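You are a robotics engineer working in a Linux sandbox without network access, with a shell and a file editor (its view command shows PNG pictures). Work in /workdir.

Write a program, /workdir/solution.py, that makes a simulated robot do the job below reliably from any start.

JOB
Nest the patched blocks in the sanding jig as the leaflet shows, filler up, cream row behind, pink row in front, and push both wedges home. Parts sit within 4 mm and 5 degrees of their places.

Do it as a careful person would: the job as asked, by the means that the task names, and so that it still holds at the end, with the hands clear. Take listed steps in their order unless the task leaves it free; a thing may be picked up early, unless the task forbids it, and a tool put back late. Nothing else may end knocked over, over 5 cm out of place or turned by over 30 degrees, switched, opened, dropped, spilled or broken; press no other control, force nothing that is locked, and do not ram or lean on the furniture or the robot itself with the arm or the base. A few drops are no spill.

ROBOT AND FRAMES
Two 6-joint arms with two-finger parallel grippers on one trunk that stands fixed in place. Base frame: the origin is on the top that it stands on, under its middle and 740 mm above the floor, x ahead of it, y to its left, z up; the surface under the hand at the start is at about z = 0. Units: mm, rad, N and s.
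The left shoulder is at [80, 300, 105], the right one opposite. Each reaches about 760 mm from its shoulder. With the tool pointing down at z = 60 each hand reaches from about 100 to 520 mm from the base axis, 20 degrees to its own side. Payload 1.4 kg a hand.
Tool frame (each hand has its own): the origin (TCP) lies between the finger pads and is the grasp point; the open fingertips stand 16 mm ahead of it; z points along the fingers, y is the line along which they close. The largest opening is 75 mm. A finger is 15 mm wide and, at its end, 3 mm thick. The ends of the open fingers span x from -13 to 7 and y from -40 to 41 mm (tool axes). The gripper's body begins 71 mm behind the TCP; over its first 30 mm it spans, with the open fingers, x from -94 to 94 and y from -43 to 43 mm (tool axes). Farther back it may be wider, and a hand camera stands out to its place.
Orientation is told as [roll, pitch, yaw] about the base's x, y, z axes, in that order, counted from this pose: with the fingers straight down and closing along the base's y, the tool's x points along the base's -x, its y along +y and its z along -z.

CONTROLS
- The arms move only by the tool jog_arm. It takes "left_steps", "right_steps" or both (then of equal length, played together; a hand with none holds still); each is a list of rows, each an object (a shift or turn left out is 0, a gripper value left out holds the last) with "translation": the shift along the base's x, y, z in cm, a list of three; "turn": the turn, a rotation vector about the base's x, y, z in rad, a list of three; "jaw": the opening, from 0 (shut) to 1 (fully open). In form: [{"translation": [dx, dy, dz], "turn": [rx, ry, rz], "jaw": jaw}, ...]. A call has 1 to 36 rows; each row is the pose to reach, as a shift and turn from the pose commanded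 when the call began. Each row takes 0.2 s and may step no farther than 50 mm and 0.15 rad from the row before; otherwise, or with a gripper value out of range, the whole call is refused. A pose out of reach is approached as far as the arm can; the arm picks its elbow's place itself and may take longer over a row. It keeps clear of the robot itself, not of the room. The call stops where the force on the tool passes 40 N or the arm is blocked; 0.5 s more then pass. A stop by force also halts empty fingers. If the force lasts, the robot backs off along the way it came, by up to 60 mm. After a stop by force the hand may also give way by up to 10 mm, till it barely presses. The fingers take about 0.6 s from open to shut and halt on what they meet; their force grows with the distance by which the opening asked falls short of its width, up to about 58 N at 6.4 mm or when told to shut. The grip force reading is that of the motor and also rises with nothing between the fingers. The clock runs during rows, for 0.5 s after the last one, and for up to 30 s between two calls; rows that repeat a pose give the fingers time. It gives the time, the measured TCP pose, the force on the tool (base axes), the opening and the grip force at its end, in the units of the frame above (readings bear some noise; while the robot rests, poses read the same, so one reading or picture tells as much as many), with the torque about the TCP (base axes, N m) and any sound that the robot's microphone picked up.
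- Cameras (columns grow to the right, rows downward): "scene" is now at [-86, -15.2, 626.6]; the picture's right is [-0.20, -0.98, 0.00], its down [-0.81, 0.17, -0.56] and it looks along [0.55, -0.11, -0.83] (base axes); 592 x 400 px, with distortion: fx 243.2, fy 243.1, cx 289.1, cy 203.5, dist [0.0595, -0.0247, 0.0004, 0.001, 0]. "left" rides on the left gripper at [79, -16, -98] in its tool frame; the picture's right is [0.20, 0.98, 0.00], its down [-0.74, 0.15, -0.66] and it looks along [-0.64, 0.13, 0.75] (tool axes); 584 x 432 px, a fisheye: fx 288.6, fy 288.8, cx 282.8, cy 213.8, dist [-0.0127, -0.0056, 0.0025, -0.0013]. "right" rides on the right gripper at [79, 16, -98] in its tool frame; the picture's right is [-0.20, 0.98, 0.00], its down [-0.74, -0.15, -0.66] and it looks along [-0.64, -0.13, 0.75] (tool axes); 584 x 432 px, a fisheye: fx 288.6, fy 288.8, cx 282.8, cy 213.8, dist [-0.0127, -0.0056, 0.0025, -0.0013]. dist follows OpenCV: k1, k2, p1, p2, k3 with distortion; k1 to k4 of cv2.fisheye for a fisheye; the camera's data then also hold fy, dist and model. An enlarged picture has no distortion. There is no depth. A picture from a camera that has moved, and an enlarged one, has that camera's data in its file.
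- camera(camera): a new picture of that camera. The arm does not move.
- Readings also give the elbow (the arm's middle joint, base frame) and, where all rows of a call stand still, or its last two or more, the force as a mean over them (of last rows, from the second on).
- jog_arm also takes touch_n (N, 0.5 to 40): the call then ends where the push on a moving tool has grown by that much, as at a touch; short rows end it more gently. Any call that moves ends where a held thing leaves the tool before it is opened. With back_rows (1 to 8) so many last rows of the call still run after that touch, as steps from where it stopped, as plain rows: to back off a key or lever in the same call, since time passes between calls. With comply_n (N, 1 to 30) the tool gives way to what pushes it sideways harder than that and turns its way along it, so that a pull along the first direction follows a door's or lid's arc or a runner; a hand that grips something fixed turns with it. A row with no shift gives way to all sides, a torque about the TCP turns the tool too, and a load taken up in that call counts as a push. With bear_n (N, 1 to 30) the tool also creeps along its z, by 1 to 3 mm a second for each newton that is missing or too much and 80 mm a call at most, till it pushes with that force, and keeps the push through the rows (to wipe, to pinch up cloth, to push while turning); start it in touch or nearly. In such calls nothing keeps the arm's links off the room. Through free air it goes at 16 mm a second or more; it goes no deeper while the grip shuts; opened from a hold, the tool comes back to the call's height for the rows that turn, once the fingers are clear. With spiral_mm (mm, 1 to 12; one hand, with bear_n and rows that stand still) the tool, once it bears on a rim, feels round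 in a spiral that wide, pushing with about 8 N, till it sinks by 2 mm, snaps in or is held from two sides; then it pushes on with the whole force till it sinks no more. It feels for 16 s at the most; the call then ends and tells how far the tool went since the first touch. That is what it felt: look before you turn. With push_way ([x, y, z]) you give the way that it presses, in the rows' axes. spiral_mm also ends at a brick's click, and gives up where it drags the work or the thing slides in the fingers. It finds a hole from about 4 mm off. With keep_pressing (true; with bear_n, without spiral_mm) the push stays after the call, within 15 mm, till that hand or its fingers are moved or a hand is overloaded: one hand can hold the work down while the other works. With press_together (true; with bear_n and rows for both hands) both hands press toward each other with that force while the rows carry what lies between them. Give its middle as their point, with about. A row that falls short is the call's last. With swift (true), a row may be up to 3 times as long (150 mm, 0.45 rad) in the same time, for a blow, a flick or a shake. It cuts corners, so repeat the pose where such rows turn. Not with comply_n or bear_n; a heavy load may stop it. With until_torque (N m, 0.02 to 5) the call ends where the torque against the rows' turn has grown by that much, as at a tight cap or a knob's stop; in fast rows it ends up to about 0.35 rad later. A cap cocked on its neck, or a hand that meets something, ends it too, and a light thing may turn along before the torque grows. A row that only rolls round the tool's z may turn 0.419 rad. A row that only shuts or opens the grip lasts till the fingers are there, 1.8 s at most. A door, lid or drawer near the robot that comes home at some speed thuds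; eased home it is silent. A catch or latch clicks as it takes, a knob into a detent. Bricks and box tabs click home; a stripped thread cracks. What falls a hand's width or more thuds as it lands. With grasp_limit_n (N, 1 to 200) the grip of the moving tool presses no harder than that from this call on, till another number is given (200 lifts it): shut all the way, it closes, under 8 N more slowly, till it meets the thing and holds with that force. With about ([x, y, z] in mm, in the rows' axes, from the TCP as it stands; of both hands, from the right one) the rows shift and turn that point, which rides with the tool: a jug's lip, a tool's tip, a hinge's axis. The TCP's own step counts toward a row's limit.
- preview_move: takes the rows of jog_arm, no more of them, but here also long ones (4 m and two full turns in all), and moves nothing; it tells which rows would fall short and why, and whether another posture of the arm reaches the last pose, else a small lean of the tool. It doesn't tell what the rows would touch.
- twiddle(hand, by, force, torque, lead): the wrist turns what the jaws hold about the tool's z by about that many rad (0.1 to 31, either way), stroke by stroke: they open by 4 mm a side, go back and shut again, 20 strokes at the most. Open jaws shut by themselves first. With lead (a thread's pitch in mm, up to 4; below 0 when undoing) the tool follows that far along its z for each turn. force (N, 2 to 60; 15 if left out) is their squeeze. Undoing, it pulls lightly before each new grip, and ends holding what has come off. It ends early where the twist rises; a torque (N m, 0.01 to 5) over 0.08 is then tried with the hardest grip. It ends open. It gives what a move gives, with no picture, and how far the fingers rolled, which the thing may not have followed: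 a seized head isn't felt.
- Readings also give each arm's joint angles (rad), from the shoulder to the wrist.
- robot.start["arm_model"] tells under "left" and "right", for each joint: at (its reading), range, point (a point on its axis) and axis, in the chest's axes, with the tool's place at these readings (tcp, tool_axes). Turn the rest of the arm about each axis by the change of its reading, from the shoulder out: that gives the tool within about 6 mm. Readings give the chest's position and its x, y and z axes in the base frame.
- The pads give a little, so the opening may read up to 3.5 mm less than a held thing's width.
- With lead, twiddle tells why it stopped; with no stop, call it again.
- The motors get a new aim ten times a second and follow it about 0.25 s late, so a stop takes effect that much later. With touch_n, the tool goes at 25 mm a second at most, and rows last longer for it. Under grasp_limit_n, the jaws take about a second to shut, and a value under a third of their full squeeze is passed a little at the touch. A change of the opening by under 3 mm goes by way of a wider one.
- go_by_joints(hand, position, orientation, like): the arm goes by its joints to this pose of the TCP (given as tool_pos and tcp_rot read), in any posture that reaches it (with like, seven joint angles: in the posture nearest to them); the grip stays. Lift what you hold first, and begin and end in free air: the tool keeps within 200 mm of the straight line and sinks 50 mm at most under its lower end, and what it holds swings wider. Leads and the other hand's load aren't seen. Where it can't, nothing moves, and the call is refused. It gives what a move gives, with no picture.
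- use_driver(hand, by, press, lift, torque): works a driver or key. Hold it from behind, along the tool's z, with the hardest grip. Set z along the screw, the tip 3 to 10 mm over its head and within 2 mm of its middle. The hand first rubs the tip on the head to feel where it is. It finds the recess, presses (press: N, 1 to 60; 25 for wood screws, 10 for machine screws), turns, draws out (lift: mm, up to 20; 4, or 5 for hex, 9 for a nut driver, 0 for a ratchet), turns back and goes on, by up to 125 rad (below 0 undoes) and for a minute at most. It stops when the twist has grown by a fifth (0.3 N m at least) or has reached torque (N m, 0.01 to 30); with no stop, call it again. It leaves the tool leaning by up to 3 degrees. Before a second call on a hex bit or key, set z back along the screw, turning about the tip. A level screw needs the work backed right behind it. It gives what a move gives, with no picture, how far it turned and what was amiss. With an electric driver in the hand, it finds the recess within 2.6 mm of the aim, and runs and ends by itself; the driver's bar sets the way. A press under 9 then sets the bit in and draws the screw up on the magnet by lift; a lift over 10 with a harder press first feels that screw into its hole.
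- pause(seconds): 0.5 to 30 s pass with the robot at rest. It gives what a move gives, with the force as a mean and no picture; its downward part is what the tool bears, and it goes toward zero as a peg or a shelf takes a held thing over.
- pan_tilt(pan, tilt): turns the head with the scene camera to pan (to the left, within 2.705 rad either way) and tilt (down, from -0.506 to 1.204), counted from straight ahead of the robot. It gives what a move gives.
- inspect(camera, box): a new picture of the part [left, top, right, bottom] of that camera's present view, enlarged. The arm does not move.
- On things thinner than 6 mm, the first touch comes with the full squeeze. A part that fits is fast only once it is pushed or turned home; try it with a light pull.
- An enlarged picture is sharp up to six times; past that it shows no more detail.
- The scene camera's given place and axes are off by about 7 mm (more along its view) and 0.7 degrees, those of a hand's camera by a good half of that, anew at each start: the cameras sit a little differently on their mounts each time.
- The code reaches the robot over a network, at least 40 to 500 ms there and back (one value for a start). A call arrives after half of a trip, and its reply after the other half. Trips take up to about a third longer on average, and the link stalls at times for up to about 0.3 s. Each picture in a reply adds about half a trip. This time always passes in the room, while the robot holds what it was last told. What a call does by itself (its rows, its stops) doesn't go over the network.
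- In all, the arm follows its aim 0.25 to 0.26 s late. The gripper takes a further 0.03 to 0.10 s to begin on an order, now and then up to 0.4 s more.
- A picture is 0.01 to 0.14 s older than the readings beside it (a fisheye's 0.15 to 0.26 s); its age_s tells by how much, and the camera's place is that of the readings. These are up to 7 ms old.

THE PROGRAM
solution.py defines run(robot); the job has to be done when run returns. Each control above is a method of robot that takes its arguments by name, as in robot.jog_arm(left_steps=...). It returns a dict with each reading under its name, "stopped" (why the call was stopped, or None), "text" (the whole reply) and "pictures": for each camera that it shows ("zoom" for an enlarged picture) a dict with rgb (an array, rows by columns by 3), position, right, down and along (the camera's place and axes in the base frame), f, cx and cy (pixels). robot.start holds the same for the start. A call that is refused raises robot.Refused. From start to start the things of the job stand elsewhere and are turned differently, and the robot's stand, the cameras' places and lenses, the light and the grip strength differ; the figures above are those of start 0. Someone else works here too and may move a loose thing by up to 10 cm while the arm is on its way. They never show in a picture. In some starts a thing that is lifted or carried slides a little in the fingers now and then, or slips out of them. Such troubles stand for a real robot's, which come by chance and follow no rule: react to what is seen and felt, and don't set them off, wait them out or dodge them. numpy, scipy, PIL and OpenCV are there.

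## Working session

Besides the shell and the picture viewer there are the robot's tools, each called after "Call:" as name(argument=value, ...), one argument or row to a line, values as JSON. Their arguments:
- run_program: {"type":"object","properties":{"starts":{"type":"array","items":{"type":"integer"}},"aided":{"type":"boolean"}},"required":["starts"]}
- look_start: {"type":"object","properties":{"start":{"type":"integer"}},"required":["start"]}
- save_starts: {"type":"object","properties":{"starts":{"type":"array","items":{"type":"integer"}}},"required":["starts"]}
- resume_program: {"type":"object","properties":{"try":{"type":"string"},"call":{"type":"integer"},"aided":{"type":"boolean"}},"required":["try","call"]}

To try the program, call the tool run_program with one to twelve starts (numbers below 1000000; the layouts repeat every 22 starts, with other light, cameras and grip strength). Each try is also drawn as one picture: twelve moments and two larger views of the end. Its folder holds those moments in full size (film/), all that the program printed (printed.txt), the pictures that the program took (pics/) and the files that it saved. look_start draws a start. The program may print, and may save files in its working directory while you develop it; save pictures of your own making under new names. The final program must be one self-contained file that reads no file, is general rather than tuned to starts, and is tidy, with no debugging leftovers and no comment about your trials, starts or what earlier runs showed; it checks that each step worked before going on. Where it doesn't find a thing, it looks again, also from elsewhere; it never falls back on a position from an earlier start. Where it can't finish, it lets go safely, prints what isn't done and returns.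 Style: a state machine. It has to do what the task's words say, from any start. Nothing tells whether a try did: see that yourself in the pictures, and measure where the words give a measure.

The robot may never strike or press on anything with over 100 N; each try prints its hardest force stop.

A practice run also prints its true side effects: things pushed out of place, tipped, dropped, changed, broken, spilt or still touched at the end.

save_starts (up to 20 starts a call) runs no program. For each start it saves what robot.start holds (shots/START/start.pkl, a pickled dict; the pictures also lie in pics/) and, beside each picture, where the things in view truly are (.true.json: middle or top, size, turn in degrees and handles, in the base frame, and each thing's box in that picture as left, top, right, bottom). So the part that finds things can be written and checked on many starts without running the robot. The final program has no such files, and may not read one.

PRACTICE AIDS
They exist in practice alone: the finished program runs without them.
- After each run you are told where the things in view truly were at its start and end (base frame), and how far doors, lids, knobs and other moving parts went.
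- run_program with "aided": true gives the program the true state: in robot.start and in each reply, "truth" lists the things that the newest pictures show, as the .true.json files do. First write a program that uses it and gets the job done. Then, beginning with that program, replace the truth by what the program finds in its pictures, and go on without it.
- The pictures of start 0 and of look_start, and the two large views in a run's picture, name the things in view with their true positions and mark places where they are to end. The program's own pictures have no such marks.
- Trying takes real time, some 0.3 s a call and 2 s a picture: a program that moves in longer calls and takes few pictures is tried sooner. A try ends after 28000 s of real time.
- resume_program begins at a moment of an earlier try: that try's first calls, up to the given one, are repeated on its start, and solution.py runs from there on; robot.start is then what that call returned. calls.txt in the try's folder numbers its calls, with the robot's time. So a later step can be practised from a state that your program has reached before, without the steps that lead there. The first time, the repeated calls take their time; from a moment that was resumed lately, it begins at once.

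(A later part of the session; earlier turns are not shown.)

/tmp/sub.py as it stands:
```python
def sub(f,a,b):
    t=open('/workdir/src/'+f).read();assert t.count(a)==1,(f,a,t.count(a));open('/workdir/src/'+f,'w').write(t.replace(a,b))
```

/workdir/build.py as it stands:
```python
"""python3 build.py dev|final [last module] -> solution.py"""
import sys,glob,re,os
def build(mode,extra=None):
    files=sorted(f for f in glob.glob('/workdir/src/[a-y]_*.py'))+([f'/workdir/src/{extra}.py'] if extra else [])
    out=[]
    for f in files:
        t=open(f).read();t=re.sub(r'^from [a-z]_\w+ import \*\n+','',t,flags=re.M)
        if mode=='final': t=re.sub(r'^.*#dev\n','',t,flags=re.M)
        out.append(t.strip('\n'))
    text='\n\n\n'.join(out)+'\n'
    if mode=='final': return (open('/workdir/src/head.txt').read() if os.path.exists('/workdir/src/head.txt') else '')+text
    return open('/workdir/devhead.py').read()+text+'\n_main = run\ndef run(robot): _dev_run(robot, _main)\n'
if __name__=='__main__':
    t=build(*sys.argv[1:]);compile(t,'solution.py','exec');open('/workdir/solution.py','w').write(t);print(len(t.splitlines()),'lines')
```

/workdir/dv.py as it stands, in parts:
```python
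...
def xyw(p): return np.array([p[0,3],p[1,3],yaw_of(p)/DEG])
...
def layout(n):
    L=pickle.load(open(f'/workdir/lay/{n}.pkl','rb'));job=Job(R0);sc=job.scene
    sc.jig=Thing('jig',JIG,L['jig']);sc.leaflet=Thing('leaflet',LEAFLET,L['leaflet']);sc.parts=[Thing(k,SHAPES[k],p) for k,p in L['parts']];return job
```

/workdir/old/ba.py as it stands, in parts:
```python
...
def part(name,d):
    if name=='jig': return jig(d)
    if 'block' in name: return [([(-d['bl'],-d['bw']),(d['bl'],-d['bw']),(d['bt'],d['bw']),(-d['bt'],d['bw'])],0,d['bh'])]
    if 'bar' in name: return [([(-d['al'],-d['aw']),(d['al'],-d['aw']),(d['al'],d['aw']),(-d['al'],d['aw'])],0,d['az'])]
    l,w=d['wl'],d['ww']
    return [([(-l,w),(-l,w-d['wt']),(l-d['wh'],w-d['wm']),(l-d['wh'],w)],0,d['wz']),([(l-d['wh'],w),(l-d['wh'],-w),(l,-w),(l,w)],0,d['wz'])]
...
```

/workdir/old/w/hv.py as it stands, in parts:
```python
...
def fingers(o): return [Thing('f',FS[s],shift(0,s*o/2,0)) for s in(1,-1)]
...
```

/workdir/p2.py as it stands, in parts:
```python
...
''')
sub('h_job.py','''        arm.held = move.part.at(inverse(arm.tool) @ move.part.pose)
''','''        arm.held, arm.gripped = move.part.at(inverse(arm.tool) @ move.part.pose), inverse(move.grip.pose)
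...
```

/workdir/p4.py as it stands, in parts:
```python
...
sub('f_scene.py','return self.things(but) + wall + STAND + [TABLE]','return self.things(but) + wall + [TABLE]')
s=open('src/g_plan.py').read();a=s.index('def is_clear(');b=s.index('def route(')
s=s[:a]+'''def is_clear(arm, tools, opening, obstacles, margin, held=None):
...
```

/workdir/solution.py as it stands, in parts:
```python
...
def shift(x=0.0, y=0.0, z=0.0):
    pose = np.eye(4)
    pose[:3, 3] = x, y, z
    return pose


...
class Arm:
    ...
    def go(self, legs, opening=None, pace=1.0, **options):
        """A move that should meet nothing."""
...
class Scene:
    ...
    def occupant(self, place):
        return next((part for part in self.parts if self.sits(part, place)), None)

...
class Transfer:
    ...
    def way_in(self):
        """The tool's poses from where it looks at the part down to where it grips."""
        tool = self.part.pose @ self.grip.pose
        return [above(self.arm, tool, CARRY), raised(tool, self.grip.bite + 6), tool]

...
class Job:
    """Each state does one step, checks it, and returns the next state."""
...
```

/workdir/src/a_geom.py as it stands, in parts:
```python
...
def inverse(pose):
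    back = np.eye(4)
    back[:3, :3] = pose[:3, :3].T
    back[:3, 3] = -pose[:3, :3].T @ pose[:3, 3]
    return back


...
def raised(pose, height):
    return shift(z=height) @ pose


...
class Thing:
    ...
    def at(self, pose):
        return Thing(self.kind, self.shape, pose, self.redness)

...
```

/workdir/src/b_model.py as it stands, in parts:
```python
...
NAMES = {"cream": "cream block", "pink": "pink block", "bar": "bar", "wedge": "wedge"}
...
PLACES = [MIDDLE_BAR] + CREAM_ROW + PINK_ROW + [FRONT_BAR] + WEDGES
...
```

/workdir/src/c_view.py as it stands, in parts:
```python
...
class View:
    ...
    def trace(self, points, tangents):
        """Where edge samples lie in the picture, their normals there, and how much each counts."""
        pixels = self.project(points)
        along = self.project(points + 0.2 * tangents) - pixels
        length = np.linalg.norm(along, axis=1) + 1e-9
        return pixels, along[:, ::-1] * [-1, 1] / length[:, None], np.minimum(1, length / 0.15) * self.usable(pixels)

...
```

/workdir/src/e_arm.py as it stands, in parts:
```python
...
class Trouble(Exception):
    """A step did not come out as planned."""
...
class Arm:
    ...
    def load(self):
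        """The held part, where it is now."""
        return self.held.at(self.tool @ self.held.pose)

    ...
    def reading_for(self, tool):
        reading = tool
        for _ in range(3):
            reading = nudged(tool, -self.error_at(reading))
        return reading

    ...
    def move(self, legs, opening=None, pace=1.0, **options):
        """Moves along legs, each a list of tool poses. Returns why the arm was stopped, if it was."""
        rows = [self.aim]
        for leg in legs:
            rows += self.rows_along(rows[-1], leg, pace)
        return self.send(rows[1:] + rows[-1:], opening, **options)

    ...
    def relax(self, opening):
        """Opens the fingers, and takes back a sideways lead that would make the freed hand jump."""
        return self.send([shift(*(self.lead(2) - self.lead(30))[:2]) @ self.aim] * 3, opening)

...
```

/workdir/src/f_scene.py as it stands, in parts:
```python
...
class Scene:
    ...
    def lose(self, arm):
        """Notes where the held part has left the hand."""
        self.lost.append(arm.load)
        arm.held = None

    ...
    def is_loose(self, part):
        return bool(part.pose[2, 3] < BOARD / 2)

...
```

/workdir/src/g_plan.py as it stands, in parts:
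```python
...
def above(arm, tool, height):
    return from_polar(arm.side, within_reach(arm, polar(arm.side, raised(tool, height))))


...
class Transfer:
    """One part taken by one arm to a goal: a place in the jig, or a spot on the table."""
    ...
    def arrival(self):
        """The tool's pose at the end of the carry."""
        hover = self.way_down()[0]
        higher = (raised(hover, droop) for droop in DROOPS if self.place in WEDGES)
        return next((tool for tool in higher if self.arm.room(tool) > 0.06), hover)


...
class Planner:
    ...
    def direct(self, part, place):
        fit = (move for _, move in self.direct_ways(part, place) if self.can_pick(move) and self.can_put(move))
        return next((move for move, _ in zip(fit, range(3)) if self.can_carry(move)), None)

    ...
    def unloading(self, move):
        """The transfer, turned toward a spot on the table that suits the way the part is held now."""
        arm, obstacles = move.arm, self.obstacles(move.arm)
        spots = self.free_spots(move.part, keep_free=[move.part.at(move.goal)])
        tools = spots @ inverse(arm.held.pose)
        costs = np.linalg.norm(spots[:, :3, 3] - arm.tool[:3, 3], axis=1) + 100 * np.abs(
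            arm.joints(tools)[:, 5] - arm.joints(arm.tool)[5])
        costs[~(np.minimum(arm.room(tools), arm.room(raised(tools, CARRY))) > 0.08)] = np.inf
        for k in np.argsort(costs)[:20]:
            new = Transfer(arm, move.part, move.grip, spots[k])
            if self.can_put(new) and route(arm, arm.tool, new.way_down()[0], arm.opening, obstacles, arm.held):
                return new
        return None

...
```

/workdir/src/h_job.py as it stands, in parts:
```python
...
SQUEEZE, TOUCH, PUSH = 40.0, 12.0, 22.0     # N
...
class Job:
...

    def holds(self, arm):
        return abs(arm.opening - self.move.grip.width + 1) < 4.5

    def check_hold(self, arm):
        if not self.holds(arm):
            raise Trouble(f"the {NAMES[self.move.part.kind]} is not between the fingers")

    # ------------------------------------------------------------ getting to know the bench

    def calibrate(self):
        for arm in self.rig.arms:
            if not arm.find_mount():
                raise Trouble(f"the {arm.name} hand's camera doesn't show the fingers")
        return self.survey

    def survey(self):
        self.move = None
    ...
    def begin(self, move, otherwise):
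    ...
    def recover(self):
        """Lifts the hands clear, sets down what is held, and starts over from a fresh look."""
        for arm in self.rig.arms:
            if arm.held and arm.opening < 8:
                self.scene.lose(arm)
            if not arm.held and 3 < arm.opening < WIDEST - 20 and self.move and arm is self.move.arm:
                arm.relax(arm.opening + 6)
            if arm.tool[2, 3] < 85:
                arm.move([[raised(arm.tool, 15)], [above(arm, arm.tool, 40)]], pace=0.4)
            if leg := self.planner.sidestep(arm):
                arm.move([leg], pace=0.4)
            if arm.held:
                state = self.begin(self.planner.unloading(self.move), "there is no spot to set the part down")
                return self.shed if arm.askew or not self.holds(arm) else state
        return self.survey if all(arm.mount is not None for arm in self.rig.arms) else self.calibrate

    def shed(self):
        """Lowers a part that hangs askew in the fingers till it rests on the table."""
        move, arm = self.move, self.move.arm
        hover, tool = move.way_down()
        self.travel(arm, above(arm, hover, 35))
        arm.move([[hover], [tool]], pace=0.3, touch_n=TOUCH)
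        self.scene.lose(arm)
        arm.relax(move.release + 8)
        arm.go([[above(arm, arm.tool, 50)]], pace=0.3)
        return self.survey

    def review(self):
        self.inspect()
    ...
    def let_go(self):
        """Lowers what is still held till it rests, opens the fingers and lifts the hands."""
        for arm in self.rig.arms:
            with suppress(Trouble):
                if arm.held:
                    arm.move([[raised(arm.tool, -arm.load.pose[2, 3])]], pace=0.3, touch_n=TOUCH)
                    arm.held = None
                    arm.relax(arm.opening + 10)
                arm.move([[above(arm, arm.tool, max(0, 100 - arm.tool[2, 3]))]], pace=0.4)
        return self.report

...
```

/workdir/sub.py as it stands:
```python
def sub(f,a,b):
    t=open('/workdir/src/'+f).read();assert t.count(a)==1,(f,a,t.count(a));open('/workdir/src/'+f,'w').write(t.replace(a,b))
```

```bash
cd /workdir && python3 - <<'E'
from sub import sub
sub('h_job.py','''            if arm.held:
                state = self.begin(self.planner.unloading(self.move), "there is no spot to set the part down")
                return self.shed if arm.askew or not self.holds(arm) else state
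        return self.survey if all(arm.mount is not None for arm in self.rig.arms) else self.calibrate
''','''            if arm.held:
                return self.unload
        return self.survey if all(arm.mount is not None for arm in self.rig.arms) else self.calibrate

    def unload(self):
        """Finds a spot for the held part, from higher up if need be; failing that, lays it down where it is."""
        arm = self.move.arm
        for lift in (0, 40):
            if lift:
                arm.move([[above(arm, arm.tool, lift)]], pace=0.4)
            if move := self.planner.unloading(self.move):
                self.move = move
                trace("UNLOAD", xyw(inverse(self.scene.jig.pose) @ move.goal))  #dev
                return self.shed if arm.askew or not self.holds(arm) else self.carry
        self.lay_down(arm)
        raise Trouble(f"there was no free spot for the {NAMES[self.move.part.kind]}")
''')
sub('h_job.py','''        """Lowers what is still held till it rests, opens the fingers and lifts the hands."""
        for arm in self.rig.arms:
            with suppress(Trouble):
                if arm.held:
                    arm.move([[raised(arm.tool, -arm.load.pose[2, 3])]], pace=0.3, touch_n=TOUCH)
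                    arm.held = None
                    arm.relax(arm.opening + 10)
''','''        """Lays down what is still held and lifts the hands."""
        for arm in self.rig.arms:
            with suppress(Trouble):
                if arm.held:
                    self.lay_down(arm)
''')
sub('h_job.py','''    # ------------------------------------------------------------ getting to know the bench
''','''    def lay_down(self, arm):
        """Lowers the held part till it rests, and opens the fingers."""
        arm.move([[raised(arm.tool, -arm.load.pose[2, 3])]], pace=0.3, touch_n=TOUCH)
        self.scene.lose(arm)
        arm.relax(arm.opening + 10)

    # ------------------------------------------------------------ getting to know the bench
''')
sub('g_plan.py','''        """The transfer, turned toward a spot on the table that suits the way the part is held now."""''','''        """The transfer, turned toward a spot on the table that suits the way the part is held now, or else back."""''')
sub('g_plan.py','''        for k in np.argsort(costs)[:20]:
            new = Transfer(arm, move.part, move.grip, spots[k])
''','''        back = [move.part.pose] if self.scene.is_loose(move.part) and move.goal is not move.part.pose else []
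        for spot in [*spots[np.argsort(costs)[:20]], *back]:
            new = Transfer(arm, move.part, move.grip, spot)
''')
E
cat > t_unl.py <<'E'
from dv import *
for n in range(22):
    job=layout(str(n));devhead._ECHO.clear();sc,pl=job.scene,job.planner;out=[]
    for bar in [p for p in sc.parts if p.kind=='bar']:
        m=pl.direct(bar,PLACES[0])
        if not m: out.append('-');continue
        a=m.arm;sc.parts.remove(bar);a.held=bar.at(inverse(m.grip.pose));a.opening=20;a.reading=a.reading_for(m.arrival())
        u=pl.unloading(m)
        fs,pl.free_spots=pl.free_spots,lambda *a,**k:np.zeros((0,4,4))
        b=pl.unloading(m);pl.free_spots=fs
        out.append((u and ('back' if u.goal is bar.pose else 'spot'),bool(b)));a.held=None;sc.parts.append(bar)
    print(n,out,end='; ')
E
python3 t_unl.py
```

```text
0 [('spot', True), ('spot', True)]; 1 [('spot', True), ('spot', True)]; 2 [('spot', False), '-']; 3 [('spot', True), ('spot', True)]; 4 [('spot', True), ('spot', False)]; 5 [('spot', True), ('spot', False)]; 6 [('spot', True), ('spot', True)]; 7 ['-', ('spot', True)]; 8 [('spot', True), ('spot', True)]; 9 [('spot', True), ('spot', True)]; 10 [('spot', True), ('spot', True)]; 11 ['-', ('spot', True)]; 12 [('spot', True), ('spot', True)]; 13 [('spot', True), ('spot', True)]; 14 [('spot', True), ('spot', True)]; 15 ['-', ('spot', True)]; 16 [('spot', True), ('spot', True)]; 17 [('spot', True), ('spot', True)]; 18 [('spot', True), ('spot', True)]; 19 [('spot', True), ('spot', True)]; 20 [('spot', True), ('spot', True)]; 21 [('spot', True), ('spot', True)]; 
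```

```bash
cd /workdir && python3 build.py dev && cat >> solution.py <<'E'

_done = set()
def once(name):
    if name in _done: return False
    _done.add(name); trace("FAULT", name); return True
_approach, _choose, _grasp, _seat, _carry = Job.approach, Job.choose, Job.grasp, Job.seat, Job.carry
def sign(self): return 1 if int(abs(self.move.part.pose[0, 3])) // 20 % 2 else -1
def approach(self):
    if once("early"): self.move.part.pose = self.move.part.pose @ shift(45 * sign(self))
    return _approach(self)
def grasp(self):
    if self.troubles and once("late"):
        self.move.part.pose = self.move.part.pose @ shift(-45 * sign(self))
        self.move.arm.go([[self.move.way_in()[0]]], pace=0.5)
    return _grasp(self)
def carry(self):
    if once("none"):
        real = self.planner.unloading
        calls = []
        def fake(move):
            calls.append(0)
            return real(move) if len(calls) > 2 else None
        self.planner.unloading = fake
        raise Trouble("test")
    return _carry(self)
def seat(self):
    if once("back"):
        real = self.planner.free_spots
        def fake(*a, **k):
            self.planner.free_spots = real
            return np.zeros((0, 4, 4))
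        self.planner.free_spots = fake
        raise Trouble("test")
    return _seat(self)
def choose(self):
    if any(p.kind == "bar" and self.scene.occupant(p) for p in PLACES):
        return None
    return _choose(self)
Job.approach, Job.choose, Job.grasp, Job.seat, Job.carry = approach, choose, grasp, seat, carry
E
```

```text
2585 lines
```

Call:
run_program(
  starts=[226,9],
)

```text
start 226: the program ran to its end; ended at 239 s after 127 calls; force stops 0; side effects: none; picture: runs/031_start226/film.png
truly, at the start (base frame, mm): patched cream block middle [173.0, 227.0, 16.0], turned -76.0 degrees; patched cream block middle [169.0, -379.0, 16.0], turned 71.0 degrees; patched cream block middle [350.0, 349.0, 16.0], turned -123.0 degrees; patched cream block middle [344.0, -285.0, 16.0], turned -101.0 degrees; patched cream block middle [413.0, 243.0, 16.0], turned 86.0 degrees; patched cream block middle [484.0, -443.0, 16.0], turned -103.0 degrees; patched pink block middle [251.0, -367.0, 16.0], turned -106.0 degrees; patched pink block middle [256.0, 388.0, 16.0], turned 65.0 degrees; patched pink block middle [368.0, -445.0, 16.0], turned 38.0 degrees; patched pink block middle [244.0, 230.0, 16.0], turned 103.0 degrees; patched pink block middle [460.0, -276.0, 16.0], turned 73.0 degrees; patched pink block middle [441.0, 398.0, 16.0], turned -81.0 degrees; clamp bar middle [181.0, -60.0, 10.0], turned -99.0 degrees; clamp bar middle [266.0, -72.0, 10.0], turned -95.0 degrees; red wedge middle [572.0, 238.0, 12.0], turned -103.0 degrees; red wedge middle [594.0, -378.0, 12.0], turned 156.0 degrees
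truly, at the end (base frame, mm): patched cream block middle [173.0, 227.0, 16.0], turned -76.0 degrees; patched cream block middle [169.0, -379.0, 16.0], turned 71.0 degrees; patched cream block middle [350.0, 349.0, 16.0], turned -123.0 degrees; patched cream block middle [344.0, -285.0, 16.0], turned -101.0 degrees; patched cream block middle [484.0, -443.0, 16.0], turned -103.0 degrees; patched pink block middle [251.0, -367.0, 16.0], turned -106.0 degrees; patched pink block middle [256.0, 388.0, 16.0], turned 65.0 degrees; patched pink block middle [368.0, -445.0, 16.0], turned 38.0 degrees; patched pink block middle [244.0, 230.0, 16.0], turned 103.0 degrees; patched pink block middle [460.0, -276.0, 16.0], turned 73.0 degrees; patched pink block middle [441.0, 398.0, 16.0], turned -81.0 degrees; clamp bar middle [180.0, -59.0, 10.0], turned -99.0 degrees; clamp bar middle [432.0, -40.0, 28.0], turned -90.0 degrees; red wedge middle [594.0, -378.0, 12.0], turned 156.0 degrees; leaflet middle [661.0, -67.0, 133.0], turned -90.0 degrees
trouble: the bar is not where it was
trouble: the bar is not where it was
trouble: test
trouble: there was no free spot for the bar
trouble: test
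calls 128 real 330 cpu 23

start 9: the program ran to its end; ended at 260 s after 136 calls; force stops 0; side effects: none; picture: runs/031_start9/film.png
truly, at the start (base frame, mm): patched cream block middle [156.0, 255.0, 16.0], turned -86.0 degrees; patched cream block middle [231.0, -324.0, 16.0], turned 67.0 degrees; patched cream block middle [253.0, 325.0, 16.0], turned -104.0 degrees; patched cream block middle [347.0, -209.0, 16.0], turned -65.0 degrees; patched cream block middle [429.0, 307.0, 16.0], turned 81.0 degrees; patched cream block middle [521.0, -259.0, 16.0], turned -79.0 degrees; patched pink block middle [227.0, -197.0, 16.0], turned -107.0 degrees; patched pink block middle [151.0, 434.0, 16.0], turned 99.0 degrees; patched pink block middle [306.0, -358.0, 16.0], turned -78.0 degrees; patched pink block middle [348.0, 307.0, 16.0], turned 123.0 degrees; patched pink block middle [456.0, -206.0, 16.0], turned 85.0 degrees; patched pink block middle [500.0, 469.0, 16.0], turned -77.0 degrees; clamp bar middle [234.0, 42.0, 10.0], turned -85.0 degrees; clamp bar middle [152.0, -143.0, 10.0], turned -88.0 degrees; red wedge middle [515.0, 293.0, 12.0], turned -74.0 degrees; red wedge middle [529.0, -114.0, 12.0], turned -95.0 degrees
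truly, at the end (base frame, mm): patched cream block middle [156.0, 255.0, 16.0], turned -86.0 degrees; patched cream block middle [231.0, -324.0, 16.0], turned 67.0 degrees; patched cream block middle [253.0, 325.0, 16.0], turned -104.0 degrees; patched cream block middle [347.0, -209.0, 16.0], turned -65.0 degrees; patched cream block middle [429.0, 307.0, 16.0], turned 81.0 degrees; patched cream block middle [521.0, -259.0, 16.0], turned -79.0 degrees; patched pink block middle [227.0, -197.0, 16.0], turned -107.0 degrees; patched pink block middle [151.0, 434.0, 16.0], turned 99.0 degrees; patched pink block middle [306.0, -358.0, 16.0], turned -78.0 degrees; patched pink block middle [348.0, 307.0, 16.0], turned 123.0 degrees; patched pink block middle [456.0, -206.0, 16.0], turned 85.0 degrees; clamp bar middle [233.0, 43.0, 10.0], turned -85.0 degrees; clamp bar middle [432.0, 59.0, 28.0], turned -90.0 degrees; red wedge middle [515.0, 293.0, 12.0], turned -74.0 degrees; red wedge middle [529.0, -114.0, 12.0], turned -95.0 degrees; leaflet middle [701.0, 77.0, 133.0], turned -94.0 degrees
trouble: the bar is not where it was
trouble: the bar is not where it was
trouble: test
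trouble: there was no free spot for the bar
trouble: test
calls 137 real 351 cpu 26
```

```bash
cd /workdir && python3 build.py final; python3 chk.py; for s in 226 9; do echo == $s; grep -E "\] (FAULT|shifted|TROUBLE|SEAT|UNLOAD|part bar)|Error" runs/031_start$s/trace.txt | cut -c1-150; done
```

```text
2538 lines
undefined set()
default only patches pitch
unused local suits {'outward', 'pointing'}
unused local suits {'outward'}
== 226
[18] part bar [-214.33  -31.35   84.93] 0.00 1.00 587.74
[18] part bar [-299.29  -20.06   80.81] 0.00 1.00 410.35
[31] FAULT early
[33] TROUBLE the bar is not where it was
[43] part bar [-251.76   14.38   86.19] 0.00 1.00 691.71
[46] shifted 0 0.00
[46] FAULT late
[51] shifted 44 17.49
[51] TROUBLE the bar is not where it was
[62] part bar [-252.07   15.4    86.16] 0.00 1.00 693.71
[65] shifted 0 0.00
[69] shifted 0 0.00
[71] FAULT none
[71] TROUBLE test
[75] TROUBLE there was no free spot for the bar
[86] part bar [-252.33   15.99   86.18] 0.00 1.00 695.01
[89] shifted 0 0.00
[93] shifted 0 0.00
[96] FAULT back
[96] TROUBLE test
[97] UNLOAD [-299.52  -19.5    80.77]
[104] shifted 0 0.00
[109] shifted 0 0.00
[113] shifted 0 0.00
[124] SEAT 1 0 [ 0.09 -0.02 -0.29 -0.29 -0.18 -0.05]
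== 9
[21] part bar [-328.34 -203.15   91.81] 0.00 1.00 679.69
[21] part bar [-246.28  -17.37   95.47] 0.00 1.00 597.71
[30] FAULT early
[34] shifted 48 14.67
[34] TROUBLE the bar is not where it was
[48] part bar [-328.32 -203.09   91.81] 0.00 1.00 695.80
[51] shifted 0 0.00
[51] FAULT late
[56] shifted -44 28.00
[56] TROUBLE the bar is not where it was
[70] part bar [-327.94 -203.4    91.7 ] 0.00 1.00 693.81
[73] shifted 0 0.00
[77] shifted 0 0.00
[79] FAULT none
[79] TROUBLE test
[83] TROUBLE there was no free spot for the bar
[97] part bar [-328.13 -203.84   91.72] 0.00 1.00 691.82
[100] shifted 0 0.00
[104] shifted 0 0.00
[107] FAULT back
[107] TROUBLE test
[108] UNLOAD [-246.54  -16.9    95.33]
[115] shifted 0 0.00
[117] shifted 4 0.00
[122] shifted 0 0.00
[133] SEAT 1 0 [-0.34 -1.66 -0.5  -0.11  0.27 -0.15]
```

```bash
cd /workdir && cp solution.py old/final_032.py && cp -r src old/src_032 && grep -nE "FAULT|#dev|pickle|open\(|^ *trace\(" solution.py; tail -4 solution.py
```

```text
def run(robot):
    Job(robot).run()
```

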